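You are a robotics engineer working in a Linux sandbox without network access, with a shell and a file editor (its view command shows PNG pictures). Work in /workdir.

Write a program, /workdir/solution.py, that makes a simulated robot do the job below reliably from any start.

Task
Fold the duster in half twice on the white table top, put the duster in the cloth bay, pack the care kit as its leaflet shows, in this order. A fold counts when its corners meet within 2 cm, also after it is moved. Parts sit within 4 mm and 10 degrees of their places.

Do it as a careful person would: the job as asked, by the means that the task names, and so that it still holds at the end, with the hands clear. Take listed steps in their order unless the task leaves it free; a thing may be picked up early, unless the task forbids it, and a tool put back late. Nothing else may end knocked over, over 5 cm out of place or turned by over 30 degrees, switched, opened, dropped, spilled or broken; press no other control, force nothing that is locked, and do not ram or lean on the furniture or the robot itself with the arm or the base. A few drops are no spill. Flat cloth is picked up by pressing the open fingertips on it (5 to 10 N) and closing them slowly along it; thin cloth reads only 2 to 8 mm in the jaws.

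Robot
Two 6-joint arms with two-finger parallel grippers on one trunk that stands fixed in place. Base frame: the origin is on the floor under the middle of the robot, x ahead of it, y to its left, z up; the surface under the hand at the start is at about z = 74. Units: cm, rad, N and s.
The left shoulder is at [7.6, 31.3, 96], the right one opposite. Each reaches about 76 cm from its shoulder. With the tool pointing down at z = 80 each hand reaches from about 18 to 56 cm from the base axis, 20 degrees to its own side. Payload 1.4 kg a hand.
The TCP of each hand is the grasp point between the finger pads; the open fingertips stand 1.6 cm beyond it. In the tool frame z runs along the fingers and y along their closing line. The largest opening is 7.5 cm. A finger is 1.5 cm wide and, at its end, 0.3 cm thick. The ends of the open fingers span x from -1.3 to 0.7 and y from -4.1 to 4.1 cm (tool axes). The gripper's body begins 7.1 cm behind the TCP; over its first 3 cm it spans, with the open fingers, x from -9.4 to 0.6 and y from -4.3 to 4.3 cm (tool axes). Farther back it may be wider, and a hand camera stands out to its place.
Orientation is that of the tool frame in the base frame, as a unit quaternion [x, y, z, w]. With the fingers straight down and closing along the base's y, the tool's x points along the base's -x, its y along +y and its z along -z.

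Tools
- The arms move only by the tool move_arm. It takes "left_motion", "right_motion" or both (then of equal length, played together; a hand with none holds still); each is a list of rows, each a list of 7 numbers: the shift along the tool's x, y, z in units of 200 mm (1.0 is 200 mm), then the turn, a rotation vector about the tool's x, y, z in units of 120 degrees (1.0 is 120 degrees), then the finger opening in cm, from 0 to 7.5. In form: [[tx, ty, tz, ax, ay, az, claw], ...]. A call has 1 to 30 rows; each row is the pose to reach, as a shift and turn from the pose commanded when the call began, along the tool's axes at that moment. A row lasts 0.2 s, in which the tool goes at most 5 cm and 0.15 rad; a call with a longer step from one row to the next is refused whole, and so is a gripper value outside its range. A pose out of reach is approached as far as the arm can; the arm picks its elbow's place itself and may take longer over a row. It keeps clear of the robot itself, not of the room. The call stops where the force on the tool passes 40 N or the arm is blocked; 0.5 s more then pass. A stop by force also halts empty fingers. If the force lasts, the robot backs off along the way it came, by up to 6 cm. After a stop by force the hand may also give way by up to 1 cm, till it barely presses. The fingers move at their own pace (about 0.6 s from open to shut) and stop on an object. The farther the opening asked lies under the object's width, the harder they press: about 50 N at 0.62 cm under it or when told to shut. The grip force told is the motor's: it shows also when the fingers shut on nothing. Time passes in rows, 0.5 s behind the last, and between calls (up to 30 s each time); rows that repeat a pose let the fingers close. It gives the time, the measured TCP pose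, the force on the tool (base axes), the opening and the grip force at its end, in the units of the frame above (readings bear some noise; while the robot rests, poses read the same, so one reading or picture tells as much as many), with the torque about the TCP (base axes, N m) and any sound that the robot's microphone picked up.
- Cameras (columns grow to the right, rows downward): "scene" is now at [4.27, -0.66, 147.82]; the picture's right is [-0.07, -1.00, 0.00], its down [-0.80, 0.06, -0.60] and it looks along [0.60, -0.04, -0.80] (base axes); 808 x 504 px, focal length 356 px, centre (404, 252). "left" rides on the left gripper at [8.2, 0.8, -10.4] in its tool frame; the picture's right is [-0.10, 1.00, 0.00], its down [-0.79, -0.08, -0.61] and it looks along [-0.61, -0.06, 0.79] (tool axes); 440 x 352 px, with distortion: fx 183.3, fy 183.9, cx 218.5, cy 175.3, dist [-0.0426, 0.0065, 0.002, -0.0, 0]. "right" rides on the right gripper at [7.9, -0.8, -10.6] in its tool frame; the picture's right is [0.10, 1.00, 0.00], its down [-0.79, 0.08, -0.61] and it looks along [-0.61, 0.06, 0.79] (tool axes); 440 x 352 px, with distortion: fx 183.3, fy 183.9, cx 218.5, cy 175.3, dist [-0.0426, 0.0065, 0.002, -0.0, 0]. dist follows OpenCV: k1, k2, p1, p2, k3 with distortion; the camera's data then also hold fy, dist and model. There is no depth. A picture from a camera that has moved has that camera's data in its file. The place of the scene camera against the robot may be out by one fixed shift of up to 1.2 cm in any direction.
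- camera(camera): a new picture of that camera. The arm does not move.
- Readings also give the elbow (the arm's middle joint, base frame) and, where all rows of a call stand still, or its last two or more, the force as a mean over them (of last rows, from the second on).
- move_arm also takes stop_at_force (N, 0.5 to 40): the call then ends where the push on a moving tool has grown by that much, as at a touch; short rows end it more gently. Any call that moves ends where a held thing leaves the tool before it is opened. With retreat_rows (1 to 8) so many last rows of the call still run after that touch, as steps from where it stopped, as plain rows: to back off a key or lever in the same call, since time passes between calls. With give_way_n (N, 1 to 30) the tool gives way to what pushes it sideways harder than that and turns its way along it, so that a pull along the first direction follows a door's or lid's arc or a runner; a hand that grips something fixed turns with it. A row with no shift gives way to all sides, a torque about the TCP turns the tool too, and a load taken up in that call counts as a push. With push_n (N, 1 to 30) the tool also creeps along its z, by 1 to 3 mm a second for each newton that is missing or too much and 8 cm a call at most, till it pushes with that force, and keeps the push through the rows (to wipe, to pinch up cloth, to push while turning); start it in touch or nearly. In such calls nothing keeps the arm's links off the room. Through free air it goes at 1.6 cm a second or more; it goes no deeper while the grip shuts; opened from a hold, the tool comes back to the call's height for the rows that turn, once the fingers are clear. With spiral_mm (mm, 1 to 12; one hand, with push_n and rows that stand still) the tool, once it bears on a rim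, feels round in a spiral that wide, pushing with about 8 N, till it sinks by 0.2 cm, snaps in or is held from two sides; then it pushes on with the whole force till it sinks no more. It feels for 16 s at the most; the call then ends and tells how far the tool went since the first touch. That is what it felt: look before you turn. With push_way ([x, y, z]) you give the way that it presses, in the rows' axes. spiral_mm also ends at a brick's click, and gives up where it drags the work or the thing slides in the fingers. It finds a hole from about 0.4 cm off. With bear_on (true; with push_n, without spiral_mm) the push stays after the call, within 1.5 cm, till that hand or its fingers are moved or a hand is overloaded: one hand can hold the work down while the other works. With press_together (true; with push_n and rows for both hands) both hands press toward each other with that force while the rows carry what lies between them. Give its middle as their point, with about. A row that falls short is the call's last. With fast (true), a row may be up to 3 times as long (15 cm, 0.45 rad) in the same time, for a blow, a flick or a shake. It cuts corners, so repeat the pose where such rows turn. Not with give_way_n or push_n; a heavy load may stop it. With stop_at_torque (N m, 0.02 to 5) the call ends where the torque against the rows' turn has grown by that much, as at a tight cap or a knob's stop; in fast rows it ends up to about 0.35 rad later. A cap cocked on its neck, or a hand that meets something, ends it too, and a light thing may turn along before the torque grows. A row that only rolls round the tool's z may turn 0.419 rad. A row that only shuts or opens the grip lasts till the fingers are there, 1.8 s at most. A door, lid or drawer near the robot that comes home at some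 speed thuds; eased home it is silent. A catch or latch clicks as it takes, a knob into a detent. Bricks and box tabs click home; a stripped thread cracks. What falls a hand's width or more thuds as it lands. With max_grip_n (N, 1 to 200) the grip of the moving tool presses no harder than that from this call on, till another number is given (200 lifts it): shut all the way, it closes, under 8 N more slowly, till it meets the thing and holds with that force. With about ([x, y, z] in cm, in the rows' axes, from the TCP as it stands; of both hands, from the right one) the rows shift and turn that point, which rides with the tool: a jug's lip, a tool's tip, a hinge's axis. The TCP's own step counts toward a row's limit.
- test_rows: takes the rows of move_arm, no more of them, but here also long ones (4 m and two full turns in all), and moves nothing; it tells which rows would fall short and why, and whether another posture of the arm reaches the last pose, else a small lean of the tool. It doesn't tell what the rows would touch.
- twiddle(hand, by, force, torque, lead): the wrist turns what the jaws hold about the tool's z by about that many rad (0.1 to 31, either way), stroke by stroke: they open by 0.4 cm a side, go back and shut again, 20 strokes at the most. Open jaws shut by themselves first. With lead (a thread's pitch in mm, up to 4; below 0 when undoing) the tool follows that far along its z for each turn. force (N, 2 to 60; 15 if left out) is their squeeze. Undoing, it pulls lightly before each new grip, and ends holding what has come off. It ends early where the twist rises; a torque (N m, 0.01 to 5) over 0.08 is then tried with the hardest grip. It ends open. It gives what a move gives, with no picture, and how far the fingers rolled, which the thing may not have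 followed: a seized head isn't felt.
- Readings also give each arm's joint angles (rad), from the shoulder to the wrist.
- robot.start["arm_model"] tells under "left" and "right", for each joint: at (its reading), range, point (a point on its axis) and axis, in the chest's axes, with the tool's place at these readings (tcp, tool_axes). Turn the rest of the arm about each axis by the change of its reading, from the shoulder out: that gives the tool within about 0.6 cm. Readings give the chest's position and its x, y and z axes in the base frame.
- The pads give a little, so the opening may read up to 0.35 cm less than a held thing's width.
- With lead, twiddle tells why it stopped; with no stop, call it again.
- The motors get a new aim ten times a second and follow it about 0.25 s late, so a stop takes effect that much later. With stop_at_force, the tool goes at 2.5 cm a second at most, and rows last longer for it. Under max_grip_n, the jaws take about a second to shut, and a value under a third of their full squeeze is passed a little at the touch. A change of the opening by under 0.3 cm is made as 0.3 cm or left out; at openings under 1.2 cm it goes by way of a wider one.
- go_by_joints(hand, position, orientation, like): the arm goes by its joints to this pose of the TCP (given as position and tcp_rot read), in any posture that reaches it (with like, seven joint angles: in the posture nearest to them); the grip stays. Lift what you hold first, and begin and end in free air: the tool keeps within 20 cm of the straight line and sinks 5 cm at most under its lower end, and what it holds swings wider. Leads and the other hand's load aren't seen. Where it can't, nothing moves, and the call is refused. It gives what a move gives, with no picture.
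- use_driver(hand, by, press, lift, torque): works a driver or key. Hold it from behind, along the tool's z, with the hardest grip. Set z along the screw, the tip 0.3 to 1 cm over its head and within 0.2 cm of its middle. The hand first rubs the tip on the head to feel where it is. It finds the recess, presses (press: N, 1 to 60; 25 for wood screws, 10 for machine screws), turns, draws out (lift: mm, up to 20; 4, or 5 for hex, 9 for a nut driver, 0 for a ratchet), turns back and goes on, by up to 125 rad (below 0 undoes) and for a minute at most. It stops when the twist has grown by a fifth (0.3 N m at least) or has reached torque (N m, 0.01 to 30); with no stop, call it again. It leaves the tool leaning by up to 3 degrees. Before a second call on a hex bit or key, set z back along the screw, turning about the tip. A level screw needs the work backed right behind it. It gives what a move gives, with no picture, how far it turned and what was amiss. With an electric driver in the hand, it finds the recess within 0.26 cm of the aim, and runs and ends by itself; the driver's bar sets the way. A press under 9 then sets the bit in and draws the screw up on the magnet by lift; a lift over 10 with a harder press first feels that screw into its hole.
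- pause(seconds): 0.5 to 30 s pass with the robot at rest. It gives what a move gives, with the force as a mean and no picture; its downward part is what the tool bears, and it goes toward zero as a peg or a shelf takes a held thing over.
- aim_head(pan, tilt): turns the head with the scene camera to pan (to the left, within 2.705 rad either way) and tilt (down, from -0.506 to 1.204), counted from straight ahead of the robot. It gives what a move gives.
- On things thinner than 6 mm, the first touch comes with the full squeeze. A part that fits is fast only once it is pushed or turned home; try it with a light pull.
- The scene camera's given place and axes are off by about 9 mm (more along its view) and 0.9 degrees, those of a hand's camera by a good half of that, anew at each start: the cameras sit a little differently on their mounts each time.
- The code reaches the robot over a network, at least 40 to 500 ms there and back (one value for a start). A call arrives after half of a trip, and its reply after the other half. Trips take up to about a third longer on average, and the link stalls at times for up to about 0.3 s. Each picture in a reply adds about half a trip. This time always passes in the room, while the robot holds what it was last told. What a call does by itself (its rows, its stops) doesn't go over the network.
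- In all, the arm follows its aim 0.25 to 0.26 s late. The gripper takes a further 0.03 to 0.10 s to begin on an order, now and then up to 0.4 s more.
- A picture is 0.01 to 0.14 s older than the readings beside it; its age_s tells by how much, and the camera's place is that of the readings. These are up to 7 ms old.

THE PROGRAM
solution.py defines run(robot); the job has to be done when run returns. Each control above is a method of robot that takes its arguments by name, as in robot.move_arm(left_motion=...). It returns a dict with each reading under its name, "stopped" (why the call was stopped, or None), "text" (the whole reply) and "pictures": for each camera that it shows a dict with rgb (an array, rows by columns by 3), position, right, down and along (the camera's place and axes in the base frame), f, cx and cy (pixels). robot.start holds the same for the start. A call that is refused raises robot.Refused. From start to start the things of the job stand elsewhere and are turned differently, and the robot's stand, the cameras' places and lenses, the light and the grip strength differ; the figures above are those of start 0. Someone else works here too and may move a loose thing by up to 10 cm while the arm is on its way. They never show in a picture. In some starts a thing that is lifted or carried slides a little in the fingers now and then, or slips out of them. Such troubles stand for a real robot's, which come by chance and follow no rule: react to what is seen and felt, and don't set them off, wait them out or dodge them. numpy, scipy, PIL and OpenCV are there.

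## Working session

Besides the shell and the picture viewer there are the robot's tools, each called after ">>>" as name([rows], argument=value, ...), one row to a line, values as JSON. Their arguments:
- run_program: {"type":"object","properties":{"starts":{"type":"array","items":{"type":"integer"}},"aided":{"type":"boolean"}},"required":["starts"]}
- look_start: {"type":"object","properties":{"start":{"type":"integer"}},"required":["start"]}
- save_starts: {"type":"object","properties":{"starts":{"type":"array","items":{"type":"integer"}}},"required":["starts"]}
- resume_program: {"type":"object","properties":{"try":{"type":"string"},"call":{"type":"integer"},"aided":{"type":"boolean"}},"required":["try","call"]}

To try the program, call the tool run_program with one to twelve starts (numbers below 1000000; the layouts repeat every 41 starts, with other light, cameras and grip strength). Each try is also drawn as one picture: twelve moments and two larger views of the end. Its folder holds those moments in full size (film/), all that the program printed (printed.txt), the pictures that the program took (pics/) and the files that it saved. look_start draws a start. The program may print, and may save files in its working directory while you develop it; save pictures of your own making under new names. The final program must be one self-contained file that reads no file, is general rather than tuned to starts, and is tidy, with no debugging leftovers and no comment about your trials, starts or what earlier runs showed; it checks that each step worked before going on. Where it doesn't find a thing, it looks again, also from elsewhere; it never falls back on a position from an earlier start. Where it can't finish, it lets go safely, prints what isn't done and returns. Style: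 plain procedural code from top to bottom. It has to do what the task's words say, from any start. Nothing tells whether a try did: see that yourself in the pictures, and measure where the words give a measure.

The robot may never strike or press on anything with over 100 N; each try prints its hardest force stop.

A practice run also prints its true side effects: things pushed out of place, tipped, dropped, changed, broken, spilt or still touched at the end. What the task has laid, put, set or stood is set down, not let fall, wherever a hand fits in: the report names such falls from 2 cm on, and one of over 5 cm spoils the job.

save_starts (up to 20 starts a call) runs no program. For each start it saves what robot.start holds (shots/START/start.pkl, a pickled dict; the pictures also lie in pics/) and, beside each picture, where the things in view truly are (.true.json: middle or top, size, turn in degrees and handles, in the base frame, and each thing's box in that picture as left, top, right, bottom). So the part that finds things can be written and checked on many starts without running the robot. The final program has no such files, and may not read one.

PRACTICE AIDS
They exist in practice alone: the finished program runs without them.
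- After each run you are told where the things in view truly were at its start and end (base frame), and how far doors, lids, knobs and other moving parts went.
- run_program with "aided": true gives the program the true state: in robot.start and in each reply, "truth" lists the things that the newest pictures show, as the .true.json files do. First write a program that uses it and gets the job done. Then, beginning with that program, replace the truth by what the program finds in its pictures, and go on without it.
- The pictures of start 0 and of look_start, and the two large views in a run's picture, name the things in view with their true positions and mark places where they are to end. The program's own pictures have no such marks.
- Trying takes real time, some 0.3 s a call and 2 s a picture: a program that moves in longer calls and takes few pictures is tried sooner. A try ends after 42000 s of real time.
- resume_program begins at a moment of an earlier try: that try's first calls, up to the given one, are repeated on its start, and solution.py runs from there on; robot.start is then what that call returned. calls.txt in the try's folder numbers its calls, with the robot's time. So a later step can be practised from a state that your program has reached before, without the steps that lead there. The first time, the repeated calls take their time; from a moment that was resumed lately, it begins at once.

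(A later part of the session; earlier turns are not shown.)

```bash
cd /workdir/dev; cat a_core.py; cat dbg2.py dbg3.py
```

```text
"""Folds the duster twice, puts it in the cloth bay and packs the care kit."""
import math
import re

import cv2
import numpy as np
from scipy.optimize import linear_sum_assignment
from scipy.spatial import cKDTree
from scipy.spatial.transform import Rotation

# Lengths are in cm and angles in rad. Poses are (position, axes) in the base frame, corrected by the calibration.
TABLE_Z = 74.0
OPEN = 7.5
UP = np.array([0.0, 0.0, 1.0])
SIDE = {"left": 1.0, "right": -1.0}
TIP = np.array([0.0, 0.0, 1.6])
FINGERS_DOWN = np.diag([-1.0, 1.0, -1.0])

# The arms' build: a yaw joint on a column, three pitch joints, a side joint and a roll joint.
# The columns stand on a plate, given by its front left top corner.
BASE = {"left": np.array([6.0, 30.0, 96.0]), "right": np.array([6.0, -30.0, 96.0])}
PLATE = np.array([16.3, 46.0, 86.0])
WRIST_IN_TOOL = np.array([-4.4, 0.0, -16.64])
UPPER, FORE, WRIST_LINK, SHOULDER_OUT, FORE_BEND = 26.4, 25.22, 7.39, 2.0, 0.2404
LOW = np.array([-2.58, -1.53, 0.55, -1.535, -1.535, -2.059])
HIGH = np.array([2.58, 2.05, 3.054, 1.535, 1.535, 2.059])

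S = {}


class Failed(Exception):
    """A step could not be done."""


# ---------------------------------------------------------------- geometry

def rot(v):
    return cv2.Rodrigues(np.array(v, float))[0]


def rotvec(m):
    return Rotation.from_matrix(m).as_rotvec()


def norm(v):
    return float(np.linalg.norm(v))


def unit(v):
    v = np.asarray(v, float)
    return v / (np.linalg.norm(v, axis=-1, keepdims=True) + 1e-12)


def wrap(angle, period=2 * math.pi):
    return (angle + period / 2) % period - period / 2


def at(xy, z):
    return np.array([xy[0], xy[1], z], float)


def heading(angle):
    return np.array([math.cos(angle), math.sin(angle)])


def angle_of(v):
    return math.atan2(v[1], v[0])


def left_of(v):
    return np.array([-v[1], v[0]])


def chain(a, b):
    return a[0] + a[1] @ b[0], a[1] @ b[1]


def inverse(a):
    return -a[1].T @ a[0], a[1].T


def raised(pose, height):
    return pose[0] + UP * height, pose[1]


def turned(pose, angle):
    return pose[0], pose[1] @ rot([0, 0, angle])


def nudged(pose, change):
    return pose[0] + change[:3], rot(change[3:6]) @ pose[1]


def robust_fit(errors, x, spread, scales):
    """Finds the x near zero (within about spread) that makes most of the errors small; scales narrow down."""
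    x, spread = np.array(x, float), np.asarray(spread, float)
    for scale in scales:
        error = errors(x)
        slope = np.stack([(errors(x + 1e-5 * step) - error) / 1e-5 for step in np.eye(len(x))], 1)
        change = np.zeros(len(x))
        for _ in range(6):
            weighted = slope.T / (scale ** 2 + (error + slope @ change) ** 2)
            change = -np.linalg.solve(weighted @ slope + np.diag(spread ** -2), weighted @ error + x / spread ** 2)
        x += change
    return x


# ---------------------------------------------------------------- the arms' kinematics

def tool(yaw=0.0, pitch=0.0, roll=0.0):
    """Fingers down, then leaning towards the heading yaw by pitch; they close across that heading."""
    return rot([0, 0, yaw]) @ rot([0, -pitch, 0]) @ rot([roll, 0, 0]) @ FINGERS_DOWN


def bearing(hand, p):
    return angle_of(np.asarray(p, float)[:2] - BASE[hand][:2])


def wrist_axes(angles):
    return rot([0, angles[0] - math.pi, 0]) @ rot([angles[1], 0, 0]) @ FINGERS_DOWN @ rot([0, 0, angles[2]])


def wrist_angles(hand, p, R):
    local = rot([0, 0, -bearing(hand, p + R @ WRIST_IN_TOOL)]) @ R
    z = local[:, 2]
    link = unit([z[0], 0, z[2]])
    x = np.array([link[2], 0, -link[0]])
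    return np.array([math.atan2(link[0], link[2]) % (2 * math.pi), math.asin(np.clip(z[1], -1, 1)),
                     math.atan2(np.cross(x, local[:, 0]) @ z, x @ local[:, 0])])


def wrist_pose(hand, p, angles):
    local = wrist_axes(angles)
    across = -(local @ WRIST_IN_TOOL)[1] / max(norm((p - BASE[hand])[:2]), 1e-6)
    return rot([0, 0, bearing(hand, p) - math.asin(np.clip(across, -1, 1))]) @ local


def joints_for(hand, p, R):
    w = p + R @ WRIST_IN_TOOL - BASE[hand]
    aim, side, roll = wrist_angles(hand, p, R)
    out = norm(w[:2]) - WRIST_LINK * math.sin(aim) - SHOULDER_OUT
    high = w[2] - WRIST_LINK * math.cos(aim)
    bend = math.acos(np.clip((out ** 2 + high ** 2 - UPPER ** 2 - FORE ** 2) / (2 * UPPER * FORE), -1, 1))
    shoulder = math.atan2(out, high) - math.atan2(FORE * math.sin(bend), UPPER + FORE * math.cos(bend))
    elbow = bend + FORE_BEND
    return np.array([angle_of(w), shoulder, elbow, wrap(aim - shoulder - elbow), side, roll])


def pose_for(hand, q):
    links = ((UPPER, q[1]), (FORE, q[1] + q[2] - FORE_BEND), (WRIST_LINK, q[1] + q[2] + q[3]))
    wrist = [SHOULDER_OUT + sum(size * math.sin(a) for size, a in links), 0,
             sum(size * math.cos(a) for size, a in links)]
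    turn = rot([0, 0, q[0]])
    R = turn @ wrist_axes([q[1] + q[2] + q[3], q[4], q[5]])
    return BASE[hand] + turn @ wrist - R @ WRIST_IN_TOOL, R


def true_pose(hand, read):
    """Where the tool really is when the motors read this pose."""
    fix = S["fix"][hand]
    return chain(chain(fix["base"], pose_for(hand, joints_for(hand, *read) + fix["joints"])), fix["tool"])


def motor_joints(hand, p, R):
    fix = S["fix"][hand]
    return joints_for(hand, *chain(chain(inverse(fix["base"]), (p, R)), inverse(fix["tool"]))) - fix["joints"]


def margin(hand, p, R, joints=slice(6)):
    """How far the nearest joint is from its limit at this pose; below zero it is out of reach."""
    q = motor_joints(hand, p, R)
    return float(np.minimum(q - LOW, HIGH - q)[joints].min())


# ---------------------------------------------------------------- moving

def note(reply):
    S["last"] = reply
    for hand in SIDE:
        S["read"][hand] = (np.array(reply[hand + "_position"], float),
                           Rotation.from_quat(reply[hand + "_tcp_rot"]).as_matrix())
        S["pose"][hand] = true_pose(hand, S["read"][hand])
    return reply


def resync(*hands):
    """Takes the pose that a hand has reached as the one commanded."""
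    for hand in hands:
        S["sent"][hand], S["aim"][hand] = S["read"][hand], S["pose"][hand]


def other_hand(hand):
    return "left" if hand == "right" else "right"


def gap(hand):
    return S["last"][hand + "_finger_gap"]


def row_of(step, opening):
    return [float(v) for v in (*step[0] / 20, *rotvec(step[1]) / math.radians(120), opening)]


def play(frames, **options):
    """Runs rows given as {hand: (position, axes, opening)}; tells whether all of them ran in full."""
    frames = rows_through(frames)
    for first in range(0, len(frames), 30):
        chunk = frames[first:first + 30]
        motions, sent = {}, {}
        for hand in chunk[0]:
            motions[hand + "_motion"] = []
            for p, R, opening in (frame[hand] for frame in chunk):
                sent[hand] = pose_for(hand, motor_joints(hand, p, R))
                motions[hand + "_motion"].append(row_of(chain(inverse(S["sent"][hand]), sent[hand]), opening))
        reply = note(S["robot"].move_arm(**motions, **options))
        whole = not reply["stopped"] and "hand out of reach" not in reply["text"]
        for hand, (p, R, opening) in chunk[-1].items():
            S["grip"][hand], S["sent"][hand], S["aim"][hand] = opening, sent[hand], (p, R)
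            if not whole or "push_n" in options or norm(p - S["pose"][hand][0]) > 6:
                resync(hand)
        if not whole:
            print("   PLAY", reply["stopped"], [l for l in reply["text"].split("\n") if "out of reach" in l])  # DEV
            return False
    return True


def rows_through(frames, step=4.6):
    """Fills in rows between frames so that no hand passes the limits of a row."""
    last = {hand: S["aim"][hand] for hand in frames[0]}
    rows = []
    for frame in frames:
        turns = {hand: rotvec(last[hand][1].T @ frame[hand][1]) for hand in frame}
        count = max(1, *(math.ceil(max(norm(frame[hand][0] - last[hand][0]) / step, norm(turns[hand]) / 0.135))
                         for hand in frame))
        for share in np.arange(1, count + 1) / count:
            rows.append({hand: (last[hand][0] + (p - last[hand][0]) * share,
                                last[hand][1] @ rot(turns[hand] * share), opening)
                         for hand, (p, _, opening) in frame.items()})
        last = {hand: frame[hand][:2] for hand in frame}
    return rows


def reachable_pose(hand, p, angles):
    """The pose with these wrist angles, the fingers leaning outwards as much as the reach needs."""
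    for lean in np.arange(0, 1.5, 0.015):
        R = wrist_pose(hand, p, angles - [lean, 0, 0])
        if margin(hand, p, R, slice(1, 4)) > 0.04:
            return R
    return wrist_pose(hand, p, angles)


def frames_along(ways, step=4.0):
    """Frames that take each hand through its list of (position, axes); the hands pass their way points together."""
    last = {hand: (S["aim"][hand][0], wrist_angles(hand, *S["aim"][hand])) for hand in ways}
    frames = []
    for goals in zip(*ways.values()):
        goals = {hand: (p, wrist_angles(hand, p, R)) for hand, (p, R) in zip(ways, goals)}
        count = max(1, *(math.ceil(max(norm(p - last[hand][0]) / step, np.abs(a - last[hand][1]).max() / 0.115))
                         for hand, (p, a) in goals.items()))
        for share in np.arange(1, count + 1) / count:
            frame = {}
            for hand, (p, angles) in goals.items():
                p0, angles0 = last[hand]
                between = p0 + (p - p0) * share
                frame[hand] = (between, reachable_pose(hand, between, angles0 + (angles - angles0) * share),
                               S["grip"][hand])
            frames.append(frame)
        last = goals
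    return frames


def travel(ways, step=4.0, **options):
    return play(frames_along(ways, step), **options)


def accepted(ways):
    """Asks the robot whether the hands could take their ways, from the second pose on, without meeting the robot itself."""
    motions = {hand + "_motion": [row_of(chain(inverse(S["sent"][hand]), pose_for(hand, motor_joints(hand, *pose))),
                                         S["grip"][hand]) for pose in way] for hand, way in ways.items()}
    short = " ".join(re.findall(r"fall short: row ([\d, ]+)", S["robot"].test_rows(**motions)["text"]))
    return all(row == "1" for row in re.findall(r"\d+", short))


def has_room(hand, pose, spare=0.7):
    """Whether the hand keeps clear of the robot's own body at this pose, with some room to spare."""
    p, R = pose
    return p[0] > 30 or p[2] > 98 and abs(p[1]) > 50 or accepted({hand: [(p + [10, 0, 8], R), (p + [0, 0, 3], R), (p - [spare, 0, 0], R)]})


def with_room(hand, pose):
    """The same pose, moved as far ahead as it takes to clear the robot's own body."""
    return next(moved for moved in ((pose[0] + [ahead, 0, 0], pose[1]) for ahead in range(0, 32, 2))
                if has_room(hand, moved))


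def straight(hand, p, R=None, step=3.0, rest=0, **options):
    """Moves in a straight line without changing the lean for the sake of reach."""
    frame = {hand: (np.asarray(p, float), S["aim"][hand][1] if R is None else R, S["grip"][hand])}
    return play(rows_through([frame], step) + [frame] * rest, **options)


def set_grip(hands, openings, **options):
    return play([{hand: (*S["aim"][hand], opening) for hand in hands} for opening in openings], **options)


def park(*hands):
    """Lifts the hands and takes them to the sides, out of the scene camera's way."""
    ways = {}
    for hand in hands:
        p, R = S["aim"][hand]
        rest = (np.array([22.0, 52.0 * SIDE[hand], 100.0]), tool(0.9 * SIDE[hand], 0.1))
        if norm(p - rest[0]) > 3:
            up = with_room(hand, (at(p, max(p[2], 94.0)), R))
            ways[hand] = [up, (np.array([max(up[0][0], 30.0), up[0][1], up[0][2]]), R) if abs(p[1]) < 44 else up, rest]
    if ways and not travel(ways):
        for hand, way in ways.items():
            if not travel({hand: [(S["aim"][hand][0] + [6, 0, 3], S["aim"][hand][1]), way[-1]]}):
                regain_posture(hand, way[-1])


def regain_posture(hand, pose):
    """Takes an arm that is stuck, as with its elbow bent the wrong way, to this pose by its joints."""
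    q = motor_joints(hand, *pose)
    p, R = pose_for(hand, q)
    try:
        note(S["robot"].go_by_joints(hand=hand, position=p.tolist(), like=np.insert(q, 2, 0.0).tolist(),
                                     orientation=Rotation.from_matrix(R).as_quat().tolist()))
    except S["robot"].Refused as refusal:
        print("The arm cannot be moved by its joints:", refusal)
    resync(hand)


# ---------------------------------------------------------------- cameras

def camera_of(shot):
    axes = np.array([shot["right"], shot["down"], shot["along"]], float).T
    return {"pose": (np.array(shot["position"], float), Rotation.from_matrix(axes).as_matrix()),
            "f": np.array([shot["f"], shot.get("fy", shot["f"])], float),
            "c": np.array([shot["cx"], shot["cy"]], float),
            "dist": np.array(shot.get("dist", np.zeros(5)), float), "rgb": np.asarray(shot["rgb"], np.uint8)}


def raw_picture(name):
    reply = S["robot"].camera(camera=name)
    S["truth"] = {t["name"]: t for t in reply.get("truth", [])}  # DEV
    return dict(camera_of(reply["pictures"][name]), name=name, gap=gap(name) if name in SIDE else None)


def calibrated(cam):
    """The same picture with the camera's true pose; of a hand's camera also with the tool's pose at that moment."""
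    fix = S["fix"][cam["name"]]
    if cam["name"] == "scene":
        return dict(cam, pose=nudged(cam["pose"], fix))
    held_at = true_pose(cam["name"], chain(cam["pose"], inverse(fix["told mount"])))
    return dict(cam, pose=chain(held_at, fix["mount"]), tool=held_at)


def picture(name):
    return calibrated(raw_picture(name))


def distort(xy, k):
    x, y = xy[..., 0], xy[..., 1]
    r2 = np.minimum(x * x + y * y, 3.5)
    radial = 1 + r2 * (k[0] + r2 * (k[1] + r2 * k[4]))
    return np.stack([x * radial + 2 * k[2] * x * y + k[3] * (r2 + 2 * x * x),
                     y * radial + k[2] * (r2 + 2 * y * y) + 2 * k[3] * x * y], -1)


def project(cam, points):
    q = (np.asarray(points, float) - cam["pose"][0]) @ cam["pose"][1]
    return distort(q[..., :2] / np.maximum(q[..., 2:], 0.01), cam["dist"]) * cam["f"] + cam["c"]


def sights(cam, pixels):
    """The unit rays through these pixels in the camera's own axes."""
    seen = (np.asarray(pixels, float) - cam["c"]) / cam["f"]
    xy = seen.copy()
    for _ in range(8):
        xy += seen - distort(xy, cam["dist"])
    return unit(np.concatenate([xy, np.ones_like(xy[..., :1])], -1))


def on_plane(cam, pixels, z):
    p, R = cam["pose"]
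    rays = sights(cam, pixels) @ R.T
    return p + rays * ((z - p[2]) / np.minimum(rays[..., 2], -1e-3))[..., None]


def sample(image, pixels, outside=None):
    """The image's values at these pixels; beyond its border outside, or else the border's."""
    pixels = np.clip(pixels, -1e4, 1e4).astype(np.float32)
    flat = pixels.reshape(-1, 2)
    padded = np.zeros((-(-len(flat) // 256) * 256, 2), np.float32)
    padded[:len(flat)] = flat
    border = cv2.BORDER_REPLICATE if outside is None else cv2.BORDER_CONSTANT
    values = cv2.remap(image, padded.reshape(-1, 256, 2), None, cv2.INTER_LINEAR, borderMode=border,
                       borderValue=[outside or 0] * 4)
    return values.reshape(-1, *image.shape[2:])[:len(flat)].reshape(pixels.shape[:-1] + image.shape[2:])


import pickle, builtins
_LOGF=open('log.txt','w')
def print(*a):
    builtins.print('%6.1f'%S.get('last',{}).get('time',0),*a,file=_LOGF); _LOGF.flush()
np.set_printoptions(suppress=True,precision=2,linewidth=200)
d=math.radians
_N=[0]
TN={'pot':'touch up pot','tin':'green beeswax tin','bottle':'worktop oil bottle','cork':'cork block',**{c:c+' filler stick' for c in ("black", "brown", "yellow", "white")}}
def tr():
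    t=S.get('truth',{}).get('duster')
    return t and (t['own_corners'],t['lies_open'],t['top_z'])
def keep(cam,tag,pts=(),shapes=(),k=1):
    _N[0]+=1
    im=cv2.resize(cam['rgb'][:,:,::-1],None,fx=k,fy=k,interpolation=cv2.INTER_CUBIC).copy()
    for p in pts:
        u=(project(cam,p)+.5)*k-.5; cv2.drawMarker(im,(int(round(u[0])),int(round(u[1]))),(255,0,0),cv2.MARKER_CROSS,9,1)
    for sh,pose in shapes:
        _,px,_,ok=edges_seen(sh,cam,pose[0][None],pose[1])
        for u in (px[ok]+.5)*k-.5: cv2.circle(im,(int(round(u[0])),int(round(u[1]))),0,(255,255,0),-1)
    cv2.imwrite(f's{_N[0]:03d}_{tag}.png',im if cam['name']=='scene' else im[::-1,::-1])
def snap(name='scene',tag=''):
    c=picture(name); keep(c,name+tag); print('snap',_N[0],name,tag,tr()); return c
def st(h,tag=''):
    l=S['last']; print(tag,h,'p',S['pose'][h][0],'aim',S['aim'][h][0],'F',l[h+'_ft_force'],'T',l[h+'_wrist_torque'],'gap',l[h+'_finger_gap'],l[h+'_gripper_force'],l['stopped'])
def top(tag='',cam=None,pts=(),k=7,c=None):
    cam=cam or picture('scene'); _N[0]+=1
    c=c if c is not None else S['zone']['middle']
    x1,y1=c[0]+25,c[1]+25
    X,Y=np.meshgrid(x1-np.arange(50*k)/k,y1-np.arange(50*k)/k,indexing='ij')
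    im=sample(cam['rgb'],project(cam,np.stack([X,Y,0*X+74.2],-1)))[:,:,::-1].copy()
    t=S['truth'].get('duster')
    if t:
        for i,q in enumerate(t['own_corners']): cv2.putText(im,str(i),(int((y1-q[1])*k)-4,int((x1-q[0])*k)+4),0,0.5,(255,0,0),1)
    for q in pts: cv2.drawMarker(im,(int((y1-q[1])*k),int((x1-q[0])*k)),(0,160,0),cv2.MARKER_CROSS,9,1)
    cv2.imwrite(f's{_N[0]:03d}_{tag}.png',im)
    print('top',_N[0],tag,tr())
    return cam
def dist():
    if not tr(): return
    C=np.array(tr()[0]); print('   dist',[round(norm(C[i]-C[j]),1) for i,j in((0,1),(1,2),(2,3),(3,0),(0,2),(1,3))])
def dump(tag):
    pickle.dump({k:v for k,v in S.items() if k not in('robot','last')},open(f'state_{tag}.pkl','wb'))

def top(tag='',cam=None,outline=None,k=6,c=None,pts=()):
    cam=cam or picture('scene'); _N[0]+=1
    c=c if c is not None else S['zone']+[14,0]
    x1,y1=c[0]+24,c[1]+25
    X,Y=np.meshgrid(x1-np.arange(48*k)/k,y1-np.arange(50*k)/k,indexing='ij')
    im=sample(cam['rgb'],project(cam,np.stack([X,Y,0*X+74.2],-1)))[:,:,::-1].copy()
    px=lambda q:(int((y1-q[1])*k),int((x1-q[0])*k))
    t=S['truth'].get('duster'); off=gauge()
    if t:
        for i,q in enumerate(t['own_corners']):
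            u=px(np.array(q[:2])+off); cv2.putText(im,str(i),(u[0]-4,u[1]+4),0,0.45,(255,0,0),1)
    if outline is not None:
        for q in corners_of(outline):
            if q['flaw']<1.5: cv2.line(im,px(q['tip']-q['inward']*2.5),px(q['tip']-q['inward']*1),(0,160,0) if q['flaw']<1 else (0,0,255),2)
    for q in pts: cv2.drawMarker(im,px(q),(0,160,0),cv2.MARKER_CROSS,9,1)
    cv2.imwrite(f's{_N[0]:03d}_T{tag}.png',im)
    print('top',_N[0],tag,tr(),'area',outline is not None and round(area_of(outline)), dists())
    return cam
def gauge():
    t=S['truth'].get('care kit caddy')
    if t and 'gauge' not in S: S['gauge']=S['caddy'][0][:2]-t['centre'][:2]
    return S.get('gauge',np.zeros(2))
def dists():
    if not tr(): return
    C=np.array(tr()[0]); return [round(norm(C[i]-C[j]),1) for i,j in((0,1),(1,2),(2,3),(3,0),(0,2),(1,3))]
def near_corner(p):
    if not tr(): return
    E=np.array(tr()[0])[:,:2]+gauge()-p; i=int(np.linalg.norm(E,axis=1).argmin()); return i,E[i].round(1)
def resume(robot,run,tag):
    begin(robot); keepers={k:S[k] for k in('robot','last')}
    S.update(pickle.load(open(f'/workdir/runs/{run}/state_{tag}.pkl','rb'))); S.update(keepers); note(robot.start)
def mark(tag):
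    note(S['robot'].pause(seconds=0.5)); dump(tag); print('MARK',tag)
def watch(hand, tag):
    keep(look(hand), hand + '_' + tag.replace(' ', '')); print(tag, tr(), dists(), gap(hand), 'tip', tip_of(hand))
def pairs(ahead):
    if not tr(): return
    C=np.array(tr()[0]); A=np.array([[*ahead,0],[*left_of(ahead),0],[0,0,1]]); m=C.mean(0); m[2]=74
    return 'in frame', ((C-m)@A.T).round(1).tolist()
def variant():
    import os
    for k in range(1000):
        try: os.mkdir(f'/tmp/variant/{k}'); return k
        except FileExistsError: pass
def set_layers(outline):
    if not tr(): return
    C=np.array(tr()[0]); o=np.argsort(C[:,0]); far,near=list(o[2:]),list(o[:2])
    mate={f:next((n for n in near if (n-f)%2),near[0]) for f in far}
    far.sort(key=lambda f:C[f,2]+C[mate[f],2])
    S['layers']=[far[0],far[1],mate[far[1]],mate[far[0]]]
def layers(ahead):
    if not tr() or 'layers' not in S: return
    S['truth']={t['name']:t for t in S['last'].get('truth',[])} if S['last'].get('truth') and 0 else S['truth']
    C=np.array(tr()[0])[S['layers']]; A=np.array([[*ahead,0],[*left_of(ahead),0],[0,0,1]])
    return ' '.join('(%.1f %.1f %.1f)'%tuple(v) for v in ((C-at(C[0],74))@A.T)[1:])+' max %.1f'%max(dists())
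def sample_view(view,tag,ahead):
    _N[0]+=1
    pickle.dump(dict(view={k:view[k] for k in('pose','f','c','dist','rgb','name','gap','tool')},truth=tr(),gauge=gauge(),
        S={k:v for k,v in S.items() if k in('fix','own gripper','caddy','table','parts','layers','open corner','zone','far')}),open(f'v{_N[0]:03d}_{tag}.pkl','wb'))
    keep(view,tag); print(tag.upper(),layers(ahead))
def strip_err(ahead):
    if not tr(): return
    C=np.array(tr()[0]); A=np.array([[*ahead,0],[*left_of(ahead),0],[0,0,1]]); Q=(C-C.mean(0))@A.T
    o=np.argsort(-Q[:,1]); out=[]
    for pair in (o[:2],o[2:]):
        b,t=sorted(pair,key=lambda i:C[i,2]); out.append('(%.1f %.1f %.1f)'%tuple(Q[t]-Q[b]))
    return ' '.join(out)
def side_view(hand,corner,ahead,yaw,pitch,tag):
    S['grip'][hand]=OPEN
    R=tool(yaw,pitch); cam=R@np.array([8.0,0,-12.1])
    ok=travel({hand:[holding(hand,corner+heading(yaw)*(1.5),2.6,R)]})
    view=look(hand); S['far']=(corner,ahead); sample_view(view,tag,ahead)
def samples1(end,ahead):
    S.pop('layers',None); S['ahead']=ahead
    watch('left','released'); watch('right','released'); print('FOLDED',strip_err(ahead))
def samples2(end,ahead,width):
    S['ahead']=ahead
    watch('left','released'); print('RELEASED',layers(ahead))
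def ironed(hand,tip,outward):
    play([{hand:(S['aim'][hand][0]-at(outward*3.0,0),S['aim'][hand][1],OPEN)}]*4)
    view=look(hand); S['far']=(tip,outward); sample_view(view,('one' if S['folds']==1 else 'two')+hand,S['ahead'])
    print('IRONED',hand,strip_err(S['ahead']) if S['folds']==1 else layers(S['ahead']), 'moved', near_corner(tip))
```

```bash
cd /workdir/dev; cat d_parts.py
```

```text
# ---------------------------------------------------------------- what stands where

SEEN = 0.3


def find_table(view):
    """The middle of the table top: its outline is tried round about the caddy and the duster."""
    spots = grid(S["caddy"][0][:2] + [0, 18], S["caddy"][0][:2] + [26, 46], 0.5)
    return best_pose(TABLE, [view], spots, TABLE_Z, [np.eye(3)])[1][0][:2]


def block(low, high):
    """An obstacle (pose, half sizes, is round) that is square to the base frame."""
    low, high = np.array(low, float), np.array(high, float)
    return ((low + high) / 2, np.eye(3)), (high - low) / 2, False


def obstacles(without=()):
    """Everything that a hand has to keep off, by name."""
    x, y = S["table"]
    things = {name: (pose, PARTS[name]["size"] / 2, PARTS[name]["round"]) for name, pose in S["parts"].items()}
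    things["caddy"] = (raised(S["caddy"], 1.55), np.append(CADDY_HALF, 1.55), False)
    things["bay"] = (chain(S["caddy"], (np.array([BAY_X, 0, 2.0]), np.eye(3))), np.array([11.0, 11.0, 2.0]), False)
    things["plate"] = block((-20, -PLATE[1], 78), PLATE - [0.5, 0, 0.5])
    things["leaflet"] = block((x + 8, y - 54, 70), (x + 34, y + 1, 101))
    things["next table"] = block((0, y + 61, 70), (x + 40, y + 120, 78))
    if S["duster"] is not None:
        things["duster"] = S["duster"]
    return {name: thing for name, thing in things.items() if name not in without}


def distances(points, thing):
    (p, R), half, is_round = thing
    q = (points - p) @ R
    over = np.abs(q) - half
    if is_round:
        over = np.stack([np.hypot(q[..., 0], q[..., 1]) - half[0], over[..., 2]], -1)
    return np.linalg.norm(np.maximum(over, 0), axis=-1) + np.minimum(over.max(-1), 0)


def clearance(points, things):
    return min(float(distances(points, thing).min()) for thing in things.values())


def hand_points(opening):
    """Points on the fingers, the gripper's body and its camera, in tool axes."""
    body = [[-4.4 + 5 * math.cos(a), 5 * math.sin(a), z] for a in np.arange(10) * math.pi / 5
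            for z in (-7.1, -10.0, -14.0, -18.0)]
    rail = [[x, y, -7.1] for x in (0.6, -2.0, -4.5, -7.0) for y in np.linspace(-7, 7, 7)]
    camera = [[8.6 + x, y, -11.4 + z] for x in (-1.7, 1.7) for y in (-2.2, 0, 2.2) for z in (-1.7, 1.7)]
    return np.vstack([finger_points(opening, 1), finger_points(opening, -1), body, rail, camera, [[4.0, 0, -11.0]]])


def placed(points, pose):
    return pose[0] + points @ pose[1].T


def table_spots(step, border):
    x, y = S["table"]
    return grid((max(x - 34 + border, 17), y - 59 + border), (x + 34 - border, y + 59 - border), step)


def is_upright(pose):
    return pose[1][2, 2] > 0.95


def search_part(name, views, near=None, stands=False):
    """Looks for the part in these pictures wherever nothing else is known to be. Gives its support and pose."""
    spots = table_spots(0.5, 1.5)
    if near is not None:
        spots = spots[np.linalg.norm(spots - near[:2], axis=1) < 6]
    places = np.column_stack([spots, np.full(len(spots), TABLE_Z + 1)])
    things = obstacles((name, "duster", "plate", "caddy", "bay"))
    free = np.min([distances(places, thing) - 2 * (key == "leaflet") for key, thing in things.items()], 0) > 0.3
    x, y, _ = ((places - S["caddy"][0]) @ S["caddy"][1]).T
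    on_caddy = (np.abs(x) < CADDY_HALF[0]) & (np.abs(y) < CADDY_HALF[1])
    levels = [(TABLE_Z, ~on_caddy)]
    if not stands:
        levels += [(TABLE_Z + FOAM_Z, on_caddy & (x < BAY_X - BAY_HALF)), (TABLE_Z + 0.9, on_caddy & (x > BAY_X - BAY_HALF))]
    found = [(0.0, None)]
    for level, there in levels:
        for fallen in (False,) if stands else (False, True):
            if (free & there).any():
                score, pose = find_part(name, views, spots[free & there], level, fallen)
                found.append((score - 0.04 * fallen - 0.1 * (level > TABLE_Z), pose))
    print("search", name, len(views), *["%.2f %s" % (a, b[0].round(1)) for a, b in found if b and a > 0.2], S["truth"].get(TN[name], {}).get("centre"))  # DEV
    return max(found, key=lambda pair: pair[0])


def overviews(spot, hand=None):
    """Two pictures of the spot by a hand's camera, from well above everything and from either side."""
    hand, views = hand or ("left" if spot[1] > -5 else "right"), []
    park(other_hand(hand))
    for side in (-0.4, 0.4):
        reach = np.clip(norm(spot[:2] - BASE[hand][:2]) - 4, 24, 42)
        p = at(BASE[hand][:2] + reach * heading(bearing(hand, spot) - side / 2), 93.0)
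        p[0] = max(p[0], 27.0)
        here = S["aim"][hand]
        travel({hand: [with_room(hand, raised(here, max(0.0, 93 - here[0][2]))),
                       (p, tool(bearing(hand, spot) + side, 0.1 if reach > 30 else -0.1))]})
        views.append(look(hand))
    return views


def locate(name):
    """Finds a part that is not where it was thought to be: from the head, then from close by with a hand's camera."""
    last = S["parts"].pop(name, None)
    park("left", "right")
    views = [look("scene")]
    middle = at(S["table"] + [-10, 25], TABLE_Z)
    spots = [None, S.pop("lost at", middle if last is None else last[0]), middle, middle - [0, 35, 0],
             middle + [-14, 12, 0], S["caddy"][0], middle + [22, 10, 0]]
    for spot in spots:
        if spot is not None:
            views += overviews(spot)
        score, pose = search_part(name, views)
        if score > 0.25:
            close = overviews(pose[0])
            score, pose = search_part(name, views[:1] + close, pose[0])
            if score > 0.42:
                S["parts"][name] = pose
                return
            views += close
    raise Failed(f"the part '{name}' is not to be found")


def check_parts():
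    """Looks whether the loose parts still stand where they were, and finds those again that have been moved."""
    view = look("scene")
    for name, (p, R) in list(S["parts"].items()):
        places = np.column_stack([grid(p[:2] - 1.2, p[:2] + 1.2, 0.3), np.full(81, p[2])])
        score = float(support(PARTS[name], [view], places, R).max())
        before, at_the_time = S["shown"].get(name, (0.0, p))
        S["shown"][name] = (score, p)
        if name not in S["packed"] and score < 0.4 * before and norm(p - at_the_time) < 0.5:
            print("moved?", name, score, before)  # DEV
            del S["shown"][name]
            locate(name)


# ---------------------------------------------------------------- planning a part's move

GRIP_HEIGHT = {"pot": 5.2, "tin": 4.65, "bottle": 6.2, "cork": 6.0, **{stick: 5.7 for stick in STICKS}}


def grasp_of(name, pitch, crosswise):
    """The tool's pose in the part's frame, and how wide the part is between the fingers.
    At full stretch only the fingertips take it."""
    size, R = PARTS[name]["size"], tool(math.pi / 2 * crosswise, pitch)
    short = 0.22 * size[crosswise] * (pitch > 1.0)
    pad = at(-short * heading(math.pi / 2 * crosswise), GRIP_HEIGHT[name] - 1.0 - size[2] / 2)
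    return (pad - R @ [-0.3, 0, 1.0], R), size[1 - crosswise]


def variants(name, pose):
    """The poses in which the part looks the same."""
    count = 24 if PARTS[name]["round"] else 2 if name == "cork" else 4
    ends = [pose] if PARTS[name]["round"] or is_upright(pose) else [pose, (pose[0], pose[1] @ rot([math.pi, 0, 0]))]
    return [turned(end, 2 * math.pi * k / count) for end in ends for k in range(count)]


def tool_on(pose, grasp):
    """The tool's pose for this grasp of a part at pose, with the fingertips kept off the table."""
    held_at = chain(pose, grasp)
    return raised(held_at, max(0.0, TABLE_Z + 0.35 - placed(finger_points(2, 1), held_at)[:, 2].min()))


def behind_plate(held_at, point):
    """Whether the robot's plate hides the point from the camera of a hand at this pose."""
    eye = placed(np.array([8.0, 0, -10.5]), held_at)
    x, y, _ = eye + (point - eye) * (eye[2] - PLATE[2]) / (eye[2] - point[2])
    return eye[2] > PLATE[2] and x < PLATE[0] + 1.2 and abs(y) < PLATE[1]


def easiest(hand, options, grasp, opening, things, limit=math.inf):
    """Of (cost, part's pose) options the cheapest at which the hand can hold the part, clear of everything."""
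    ranked = []
    for cost, pose in options:
        held_at = tool_on(pose, grasp)
        q = motor_joints(hand, *held_at)
        spare = min((q - LOW).min(), (HIGH - q).min())
        if spare > 0.04 and abs(held_at[1][2, 1]) < 0.15:
            ranked.append((cost + 0.25 * abs(q[5]) + 0.3 * abs(q[4]) + 2 * max(0.0, 0.3 - spare), pose, held_at))
    best, points = None, hand_points(opening)
    for cost, pose, held_at in sorted(ranked, key=lambda entry: entry[0]):
        if cost >= limit:
            break
        cloud = placed(points, held_at)
        room = min(clearance(cloud, things), cloud[:, 2].min() - TABLE_Z + 0.5)
        cost += 0.8 * max(0.0, 1.5 - room)
        cost += 0.4 * behind_plate(held_at, pose[0] - 2 * UP)
        if room > 0.3 and cost < limit and has_room(hand, held_at):
            best, limit = (cost, pose), cost
    return best


def plan_move(hand, name, goals, pitches, without=()):
    """The best way for a hand to take the part and set it at one of the (cost, pose) goals, or None."""
    things, best = obstacles((name, "duster", *without)), None
    starts = [(0.0, pose) for pose in variants(name, S["parts"][name])]
    if PARTS[name]["round"] and is_upright(starts[0][1]):
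        starts.append((0.0, (starts[0][1][0], rot([0, 0, bearing(hand, starts[0][1][0])]))))
    for pitch in sorted(np.radians(pitches), key=abs):
        for crosswise in (0, 1) if name == "cork" else (0,):
            grasp, width = grasp_of(name, pitch, crosswise)
            limit = (best["cost"] if best else math.inf) - abs(pitch)
            start = easiest(hand, starts, grasp, min(width + 2.0, OPEN), things, limit)
            goal = start and easiest(hand, goals, grasp, width + 0.8, things, limit - start[0])
            if goal:
                best = {"hand": hand, "name": name, "cost": abs(pitch) + start[0] + goal[0], "grasp": grasp,
                        "width": width, "start": start[1], "goal": goal[1], "pitch": pitch}
    return best


def standing_places(name, hand, wanted, allowed):
    """(cost, pose) for standing the part on free table at one of the allowed spots, cheaper near wanted."""
    spots = table_spots(2.0, 5.5)
    spots = spots[allowed(spots) & (spots[:, 0] > 27) & (np.linalg.norm(spots - BASE[hand][:2], axis=1) < 56)]
    places = np.column_stack([spots, np.full(len(spots), TABLE_Z + 2)])
    room = np.min([distances(places, thing) for thing in obstacles((name,)).values()], 0) - PARTS[name]["size"][0] / 2
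    costs = np.where(room > 2.5, 0.06 * np.linalg.norm(spots - wanted, axis=1) + 0.3 * np.maximum(0, 6 - room), np.inf)
    order = [i for i in np.argsort(costs) if np.isfinite(costs[i])]
    z = TABLE_Z + PARTS[name]["size"][2] / 2
    return [(costs[i], (at(spots[i], z), rot([0, 0, bearing(hand, spots[i]) + turn])))
            for i in order[:10] + order[10::12] for turn in (0, 0.75, -0.75, math.pi / 2, -math.pi / 2)]


# ---------------------------------------------------------------- moving a part

def way_over(hand, goal, load=None):
    """The hand's way to goal: empty over the top of everything, with a load (its points) as low as is safe."""
    points, things = hand_points(S["grip"][hand]), obstacles()
    points = points if load is None else np.vstack([points, load])
    ends = (S["aim"][hand], goal)
    for level in np.arange(TABLE_Z + (13 if load is None else 2.5), TABLE_Z + 15, 1.5):
        way = [raised(pose, max(0.0, level - placed(points, pose)[:, 2].min())) for pose in ends]
        way[1:1] = [(at([30, pose[0][1]], pose[0][2]), pose[1]) for pose in way
                    if pose[0][0] < 29 and abs(pose[0][1]) < 48 and norm(goal[0][:2] - ends[0][0][:2]) > 6]
        frames = frames_along({hand: way}, 2.0)[len(frames_along({hand: way[:1]}, 2.0)):]
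        if all(clearance(placed(points, frame[hand][:2]), things) > 1.4 for frame in frames):
            break
    return [raised(ends[0], 1.0), with_room(hand, way[0]), *way[1:-1], with_room(hand, way[-1]), goal]


def go_over(hand, goal, load=None):
    return travel({hand: way_over(hand, goal, load)})


def settle(hand, goal, step=2.0):
    """Moves to goal and takes up once what the soft joints leave between the command and the pose."""
    whole = straight(hand, *goal, step=step)
    behind = goal[0] - S["pose"][hand][0]
    if whole and 0.12 < norm(behind) < 1.0:
        whole = straight(hand, goal[0] + behind, goal[1])
    return whole


def closer_look(name, view, pose, radius):
    """The part's pose in a hand's picture if it still rests the same way near pose, or is hidden there; else None."""
    shape = PARTS[name]
    if behind_plate(view["tool"], pose[0]):
        return pose
    turns = [0.0] if shape["round"] and is_upright(pose) else np.arange(-0.3, 0.31, 0.15)
    score, found = best_pose(shape, [view], grid(pose[0][:2] - radius, pose[0][:2] + radius, 0.2), pose[0][2],
                             [rot([0, 0, turn]) @ pose[1] for turn in turns], shaded=True)
    keep(view, name + "_look", shapes=[(shape, found)] if found else [])  # DEV
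    print("look", name, "%.2f" % score, found and found[0] - pose[0], S["truth"].get(TN[name], {}).get("centre"))  # DEV
    return found if score > SEEN else None


def take(plan):
    """Grips the part as planned. Gives its pose in the tool's frame, or None if it was not there or not gripped."""
    hand, name, grasp, pose = plan["hand"], plan["name"], plan["grasp"], plan["start"]
    S["grip"][hand] = min(plan["width"] + 2.0, OPEN)
    top = placed(PARTS[name]["edges"][0], pose)[:, 2].max()
    above = top + 1.0 - placed(finger_points(2, 1), tool_on(pose, grasp))[:, 2].min()
    if not go_over(hand, raised(tool_on(pose, grasp), above)):
        return None
    for radius, height in ((1.6, above), (0.6, 0.0)):
        seen = closer_look(name, look(hand), pose, radius)
        if seen is None:
            straight(hand, *raised(S["aim"][hand], above - height))
            return None
        pose = S["parts"][name] = seen
        goal = tool_on(pose, grasp)
        if height and norm(goal[0][:2] - S["pose"][hand][0][:2]) > 0.3:
            straight(hand, *raised(goal, height))
        if (height or norm(goal[0] - S["pose"][hand][0]) > 0.15) and not settle(hand, goal):
            straight(hand, *raised(S["aim"][hand], above))
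            return None
    set_grip([hand], [plan["width"] + 0.8, plan["width"] + 0.3, 0.0, 0.0])
    st(hand, "gripped")  # DEV
    if not holds(plan):
        let_go_of(plan)
        return None
    view = look(hand)
    return in_hand(plan, view, centred(name, chain(inverse(view["tool"]), pose)))


def centred(name, held):
    """The part's pose in the tool's frame once the pads have centred and squared it."""
    p, R = held
    closing = R[1] * [1, 1, 0] if PARTS[name]["round"] else np.round(R[1])
    return p * [1, 0, 1], rot(np.cross(R @ unit(closing), [0, 1, 0])) @ R
< truncated lines 307-375 >
...r plan_move(hand, other, goals, pitches)
    if plan is None:
        return False
    if hand == "left" and S["aim"]["right"][0][1] > -25 or hand == "right" and S["aim"]["left"][0][1] < 45:
        park(other_hand(hand))
    print("shift", hand, plan["name"], "pitch %.0f cost %.2f" % (np.degrees(plan["pitch"]), plan["cost"]), plan["start"][0], plan["goal"][0])  # DEV
    held = take(plan)
    if held is None or not stand(plan, held):
        put_back(plan, held) if held is not None and holds(plan) else locate(plan["name"])
    return True


# ---------------------------------------------------------------- packing

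POCKET_PITCHES = (0, 5, 10, 15, 20, -8, -15)
LAST_BIT = 1.05


def pocket_pose(name):
    x, y = ROUND_POCKETS[name][:2] if name in ROUND_POCKETS else (FRONT_ROW_X, S["stick pockets"].get(name, 0.0))
    seat = np.array([x, y, FLOOR_Z + PARTS[name]["size"][2] / 2])
    return chain(S["caddy"], (seat, rot([0, 0, math.pi / 2])))


def pocket_goals(name):
    """The part's poses in its pocket; for want of room it may be let go to slide down the last bit by itself."""
    return [(0.5 * short, raised(pose, short)) for pose in variants(name, pocket_pose(name))
            for short in ((0.0, LAST_BIT) if name in STICKS else (0.0,))]


def pockets_in_reach(shift):
    """Whether, with the caddy shifted so, the right hand could set each part in next to the earlier ones."""
    actual = {key: S[key] for key in ("caddy", "parts")}
    S.update(caddy=(S["caddy"][0] + at(shift, 0), S["caddy"][1]), parts={})
    for name in PARTS:
        grasps = (grasp_of(name, pitch, crosswise) for pitch in np.radians(POCKET_PITCHES)
                  for crosswise in ((0, 1) if name == "cork" else (0,)))
        if not any(easiest("right", pocket_goals(name), grasp, width + 0.8, obstacles()) for grasp, width in grasps):
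            print("pocket out of reach", name, shift)  # DEV
            break
        S["parts"][name] = pocket_pose(name)
    all_in = len(S["parts"]) == len(PARTS)
    S.update(actual)
    return all_in


def locate_caddy():
    """Finds the caddy anew; the packed parts have gone along with it."""
    park("right")
    views = [look("scene")]
    score, pose = find_caddy(views)
    if score < SEEN or norm(pose[0] - S["caddy"][0]) > 0.5:
        spot = (S["caddy"] if score < SEEN else pose)[0]
        score, pose = find_caddy(views + overviews(spot, "right"))
        if score < SEEN:
            raise Failed("the caddy is not to be found")
        S["caddy"] = pose
        S["parts"].update({name: pocket_pose(name) for name in S["packed"]})
    print("caddy", score, pose[0], np.degrees(rotvec(pose[1])[2]), S["truth"].get("care kit caddy", {}).get("centre"))  # DEV


def push_caddy(wall, towards, yaw, pitch, distance):
    """Pushes on a point of the caddy's wall with both open fingertips; wall, towards and yaw are in its frame."""
    R, way = S["caddy"][1] @ tool(yaw, pitch), S["caddy"][1] @ at(heading(towards), 0)
    fingers = finger_points(OPEN, 1)[:16] @ R.T
    touch = placed(at(wall, 1.4), S["caddy"]) - way * (fingers @ way).max() - UP * fingers[:, 2].min()
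    S["grip"]["right"] = OPEN
    if go_over("right", (touch - 1.2 * way + UP * 4, R)):
        straight("right", touch - 1.2 * way, step=1.5)
        straight("right", touch + way * distance, step=0.6)
        behind = float((S["aim"]["right"][0] - S["pose"]["right"][0]) @ way)
        straight("right", touch + way * (distance + min(behind + 0.2, 2.2)), step=0.4, rest=1)
        st("right", "pushed")  # DEV
        straight("right", S["pose"]["right"][0] - 1.3 * way, step=1.0)
    locate_caddy()


def slide_caddy_sideways(y):
    for _ in range(3):
        by = y - S["caddy"][0][1]
        if abs(by) > 1.2:
            side = math.copysign(1, by)
            push_caddy((0, -side * CADDY_HALF[1]), side * math.pi / 2, -math.pi / 2, 0.0 if by > 0 else 0.6, abs(by))


def bring_pockets_in_reach():
    """Where the front pockets lie too close to the robot, pushes the empty caddy a little way off."""
    shifts = [(0, 0), (1.5, 0), (3, 0)] + [(3, -aside) for aside in (2.5, 5, 7.5, 10, 12.5)]
    ahead, aside = next((shift for shift in shifts if pockets_in_reach(np.array(shift) - [0.7, 0])), shifts[-1])
    print("shift caddy", ahead, aside)  # DEV
    slide_caddy_sideways(S["caddy"][0][1] + aside)
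    if ahead:
        push_caddy((BAY_X + BAY_HALF, 0), 0.0, 0.0, 0.6, ahead)


def read_labels(views):
    """Which stick belongs in which pocket, from the colours of the labels in front of the pockets."""
    spots = placed(np.array([[LABEL_X, y, FOAM_Z] for y in STICK_POCKETS_Y]), S["caddy"])
    votes = np.zeros((4, 4))
    for view in views:
        pixels = project(view, spots)
        votes += [sample(likeness(view, stick), pixels) * sample(view["free"], pixels, 0) for stick in STICKS]
    print("labels", votes)  # DEV
    return {STICKS[i]: STICK_POCKETS_Y[j] for i, j in zip(*linear_sum_assignment(-votes))}


def leaving_out(view, clouds):
    """The same picture without what these clouds of points cover."""
    covered = np.zeros_like(view["free"])
    for points in clouds:
        ahead = points[(points - view["pose"][0]) @ view["pose"][1][:, 2] > 1.0]
        if len(ahead):
            cv2.fillPoly(covered, [cv2.convexHull(np.int32(project(view, ahead) + 0.5))], 1)
    return dict(view, free=view["free"] * (1 - cv2.dilate(covered, np.ones((7, 7), np.uint8))))


def above_foam(name):
    return upper_part(PARTS[name], FOAM_Z - FLOOR_Z - PARTS[name]["size"][2] / 2 - 0.1)


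def packed_clouds():
    return [placed(above_foam(name)["edges"][0], S["parts"][name]) for name in S["packed"]]


def unhidden(view, point):
    """The same picture without the packed parts that stand nearer to the camera than this point."""
    eye = view["pose"][0][:2]
    return leaving_out(view, [cloud for cloud in packed_clouds() if norm(cloud.mean(0)[:2] - eye) < norm(point[:2] - eye) - 1])


def caddy_from(view):
    """The caddy's pose as this close picture shows it, or None if it is no longer there."""
    pose = fit_pose(CADDY, [view], S["caddy"], [0.5, 0.5, 0.2, 0.004, 0.004, 0.015], (7, 4, 2, 1.5))
    score = support(CADDY, [view], pose[0][None], pose[1], shaded=True)[0]
    print("caddy_from %.2f" % score)  # DEV
    return pose if score > 0.2 else None


def height_in_pocket(name, view):
    """How far above its seat the picture shows the part in its pocket, or None if it is not there."""
    view = unhidden(view, pocket_pose(name)[0])
    p, R = chain(caddy_from(leaving_out(view, packed_clouds())) or S["caddy"], chain(inverse(S["caddy"]), pocket_pose(name)))
    heights = np.arange(-0.3, 3.0, 0.15)
    scores = np.max([support(above_foam(name), [view], p + [x, y, 0] + heights[:, None] * UP, R, shaded=True)
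                     for x, y in grid((-0.1, -0.1), (0.1, 0.1), 0.1)], 0) - 0.05 * np.maximum(heights - 0.3, 0)
    print("in pocket", name, "%.2f at %.2f" % (scores.max(), heights[scores.argmax()]), "low %.2f" % scores[:6].max())  # DEV
    keep(view, name + "_in", shapes=[(above_foam(name), (p + heights[scores.argmax()] * UP, R))])  # DEV
    return heights[scores.argmax()] if scores.max() > 0.15 else None


# The way of a part's lowest corner into the pocket's corner: two shifts, the height over the foam, the share of tilt.
ENTRY = [(-0.25, -0.25, 0.7, 1), (-0.25, -0.25, 0.3, 1), (-0.25, -0.25, 0.0, 1), (-0.25, -0.25, -0.3, 1), (-0.25, -0.25, -0.5, 1),
         (0.0, -0.25, -0.55, 1), (0.3, -0.25, -0.55, 1), (0.6, -0.2, -0.55, 1), (0.45, 0.1, -0.6, 1),
         (0.35, 0.4, -0.6, 1), (0.3, 0.65, -0.65, 1), (0.3, 0.45, -0.8, 0.9), (0.3, 0.3, -1.0, 0.7),
         (0.2, 0.2, -1.2, 0.45), (0.1, 0.1, -1.4, 0.2), (0, 0, -1.6, 0), (0, 0, -1.6, 0)]


def entry_way(name, goal, lean):
    """The part's poses on the way into the pocket: tilted towards lean, its low corner is guided by the walls."""
    size = PARTS[name]["size"]
    corner = at(lean * size[:2] * (0.35 if PARTS[name]["round"] else 0.5), -size[2] / 2)
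    tilt = np.cross(UP, at(lean * np.maximum(0.28 / size[:2], 0.05), 0))
    return [chain(goal, (corner + at(lean * [a, b], FOAM_Z - FLOOR_Z + height) - rot(tilt * share) @ corner,
                         rot(tilt * share))) for a, b, height, share in ENTRY]


def leans_for(plan, held, goal):
    """The sides towards which the hand has room to tilt the part, the best first."""
    hand, things, ranked = plan["hand"], obstacles((plan["name"],)), []
    for lean in np.array([(1, 1), (-1, -1), (1, -1), (-1, 1)]):
        way = [chain(pose, inverse(held)) for pose in entry_way(plan["name"], goal, lean)[::3]]
        room = min(clearance(placed(hand_points(plan["width"]), pose), things) for pose in way)
        if room > 0.2 and min(margin(hand, *pose) for pose in way) > 0.02 and accepted({hand: way[1:4]}):
            ranked.append((-min(room, 1.0), len(ranked), lean))
    print("leans", ranked)  # DEV
    return [lean for _, _, lean in sorted(ranked)] or [np.zeros(2)]


def line_up(plan, held, seat, lean):
    """Brings the part to the start of its way in by the hand's camera. Gives the tool's way and the part's hold."""
    hand, name = plan["hand"], plan["name"]
    held = in_hand(plan, look(hand), held)
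    for _ in range(4):
        view = look(hand)
        caddy = caddy_from(leaving_out(view, packed_clouds() + [placed(PARTS[name]["edges"][0], chain(view["tool"], held))]))
        if caddy is None:
            return None, held
        way = [chain(pose, inverse(held)) for pose in entry_way(name, chain(caddy, seat), lean)]
        off = np.append(way[0][0] - view["tool"][0], rotvec(way[0][1] @ view["tool"][1].T))
        keep(view, name + "_servo", shapes=[(CADDY, caddy), (PARTS[name], chain(view["tool"], held))], k=2)  # DEV
        T = S["truth"]  # DEV
        if TN[name] in T and "care kit caddy" in T:  # DEV
            print("servo", name, off[:3], np.degrees(off[3:]), "caddy", caddy[0] - S["caddy"][0], "err", np.array(T[TN[name]]["centre"]) - T["care kit caddy"]["centre"] + [0, 0, 1.7] - chain(view["tool"], held)[0] + caddy[0], T["care kit caddy"]["centre"])  # DEV
        if norm(off[:3] * [1, 1, 0.5]) < 0.18 and norm(off[3:]) < 0.025:
            break
        straight(hand, *nudged(S["aim"][hand], off))
    return way, held


def insert(plan, held):
    """Carries the part over its pocket and sets it in. Tells whether it is in; if not, it may still be held."""
    hand, name, depth = plan["hand"], plan["name"], FOAM_Z - FLOOR_Z
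    goal = (pocket_pose(name)[0], plan["goal"][1])
    seat, rest = chain(inverse(S["caddy"]), goal), LAST_BIT - (plan["goal"][0] - goal[0])[2]
    if not carry(plan, held, raised(goal, depth + 1.6)):
        return False
    for lean in (leans_for(plan, held, goal) * 6)[:6]:
        way, held = line_up(plan, held, seat, lean)
        if way is None:
            break
        lag = 0.5 * (S["aim"][hand][0] - S["pose"][hand][0])
        play(rows_through([{hand: (p + lag, R, 0.0)} for p, R in way[1:]]))
        above = S["pose"][hand][0][2] - way[-1][0][2]
        st(hand, "entered %s %.2f" % (lean, above))  # DEV
        if holds(plan) and above < 0.7:
            if rest > 0.5:
                straight(hand, *raised(S["aim"][hand], -rest - 0.45), step=0.5, rest=1)
                st(hand, "home %.2f" % (S["pose"][hand][0][2] - way[-1][0][2] + rest))  # DEV
            let_go_of(plan, 0.9)
            return True
        if not holds(plan):
            S["lost at"] = S["pose"][hand][0]
            break
        straight(hand, *raised(way[-1], 3.2))
    return False


def put_back(plan, held):
    """Stands a part that could not be brought to its goal on free table."""
    hand, name = plan["hand"], plan["name"]
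    goals = standing_places(name, hand, S["pose"][hand][0][:2], lambda spots: spots[:, 1] > S["caddy"][0][1])
    choice = easiest(hand, goals, plan["grasp"], plan["width"] + 0.8, obstacles((name,)))
    if choice is None or not stand(dict(plan, goal=choice[1]), held):
        if holds(plan):
            raise Failed(f"there is no way to set the part '{name}' down")
        locate(name)


def handy(spots):
    """Which of these spots the right hand reaches with its fingers straight down."""
    return (np.linalg.norm(spots - BASE["right"][:2], axis=1) < 46) & (spots[:, 1] > S["caddy"][0][1])


def pack(name):
    """Gets the part into its pocket; the left hand first passes it over where the right one cannot reach it."""
    relay = np.array([max(30.0, S["table"][0] - 27), -8.0])
    for _ in range(10):
        park("left")
        if S["aim"]["right"][0][1] > S["caddy"][0][1] + 12:
            park("right")
        check_parts()
        plan = plan_move("right", name, pocket_goals(name), POCKET_PITCHES)
        if plan is None:
            hands = ("left", "right") if S["parts"][name][0][1] > 3 else ("right", "left")
            if not any(shift_part(hand, name, relay - [0, 8 * (hand == "right")], handy) for hand in hands):
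                locate(name)
            continue
        print("insert", name, "pitch %.0f cost %.2f" % (np.degrees(plan["pitch"]), plan["cost"]), plan["start"][0], np.degrees(angle_of(-chain(plan["goal"], plan["grasp"])[1][:, 0])).round(), plan["goal"][0][2] - pocket_pose(name)[0][2])  # DEV
        held = take(plan)
        if held is not None and insert(plan, held):
            height = height_in_pocket(name, look("right"))
            if height is None:
                heights = [height_in_pocket(name, view) for view in overviews(pocket_pose(name)[0], "right")]
                height = min((height for height in heights if height is not None), default=None)
            S["parts"][name] = raised(pocket_pose(name), height or 0.0)
            if height is not None and height < 0.7:
                S["parts"][name] = pocket_pose(name)
                S["packed"].append(name)
                return
            if height is None:
                locate(name)
        elif held is not None and holds(plan):
            put_back(plan, held)
            locate_caddy()
        else:
            locate(name)
    raise Failed(f"the part '{name}' is not in its pocket")


def survey_things(views):
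    """Finds the caddy, the table and the parts in the survey's pictures."""
    views = [studied(view) for view in views]
    score, S["caddy"] = find_caddy([view for view in views if view["name"] != "left"])
    if score < SEEN:
        raise Failed("the caddy is not to be found")
    S.update(table=find_table(views[0]), parts={}, packed=[], shown={}, duster=None)
    S["stick pockets"] = read_labels([view for view in views if view["name"] == "right"])
    print("caddy", score, S["caddy"][0], "table", S["table"], S["stick pockets"])  # DEV
    for name in PARTS:
        score, pose = search_part(name, [view for view in views if view["name"] != "right"], stands=True)
        if score > SEEN:
            S["parts"][name] = pose
        if score < 0.45:
            locate(name)
```

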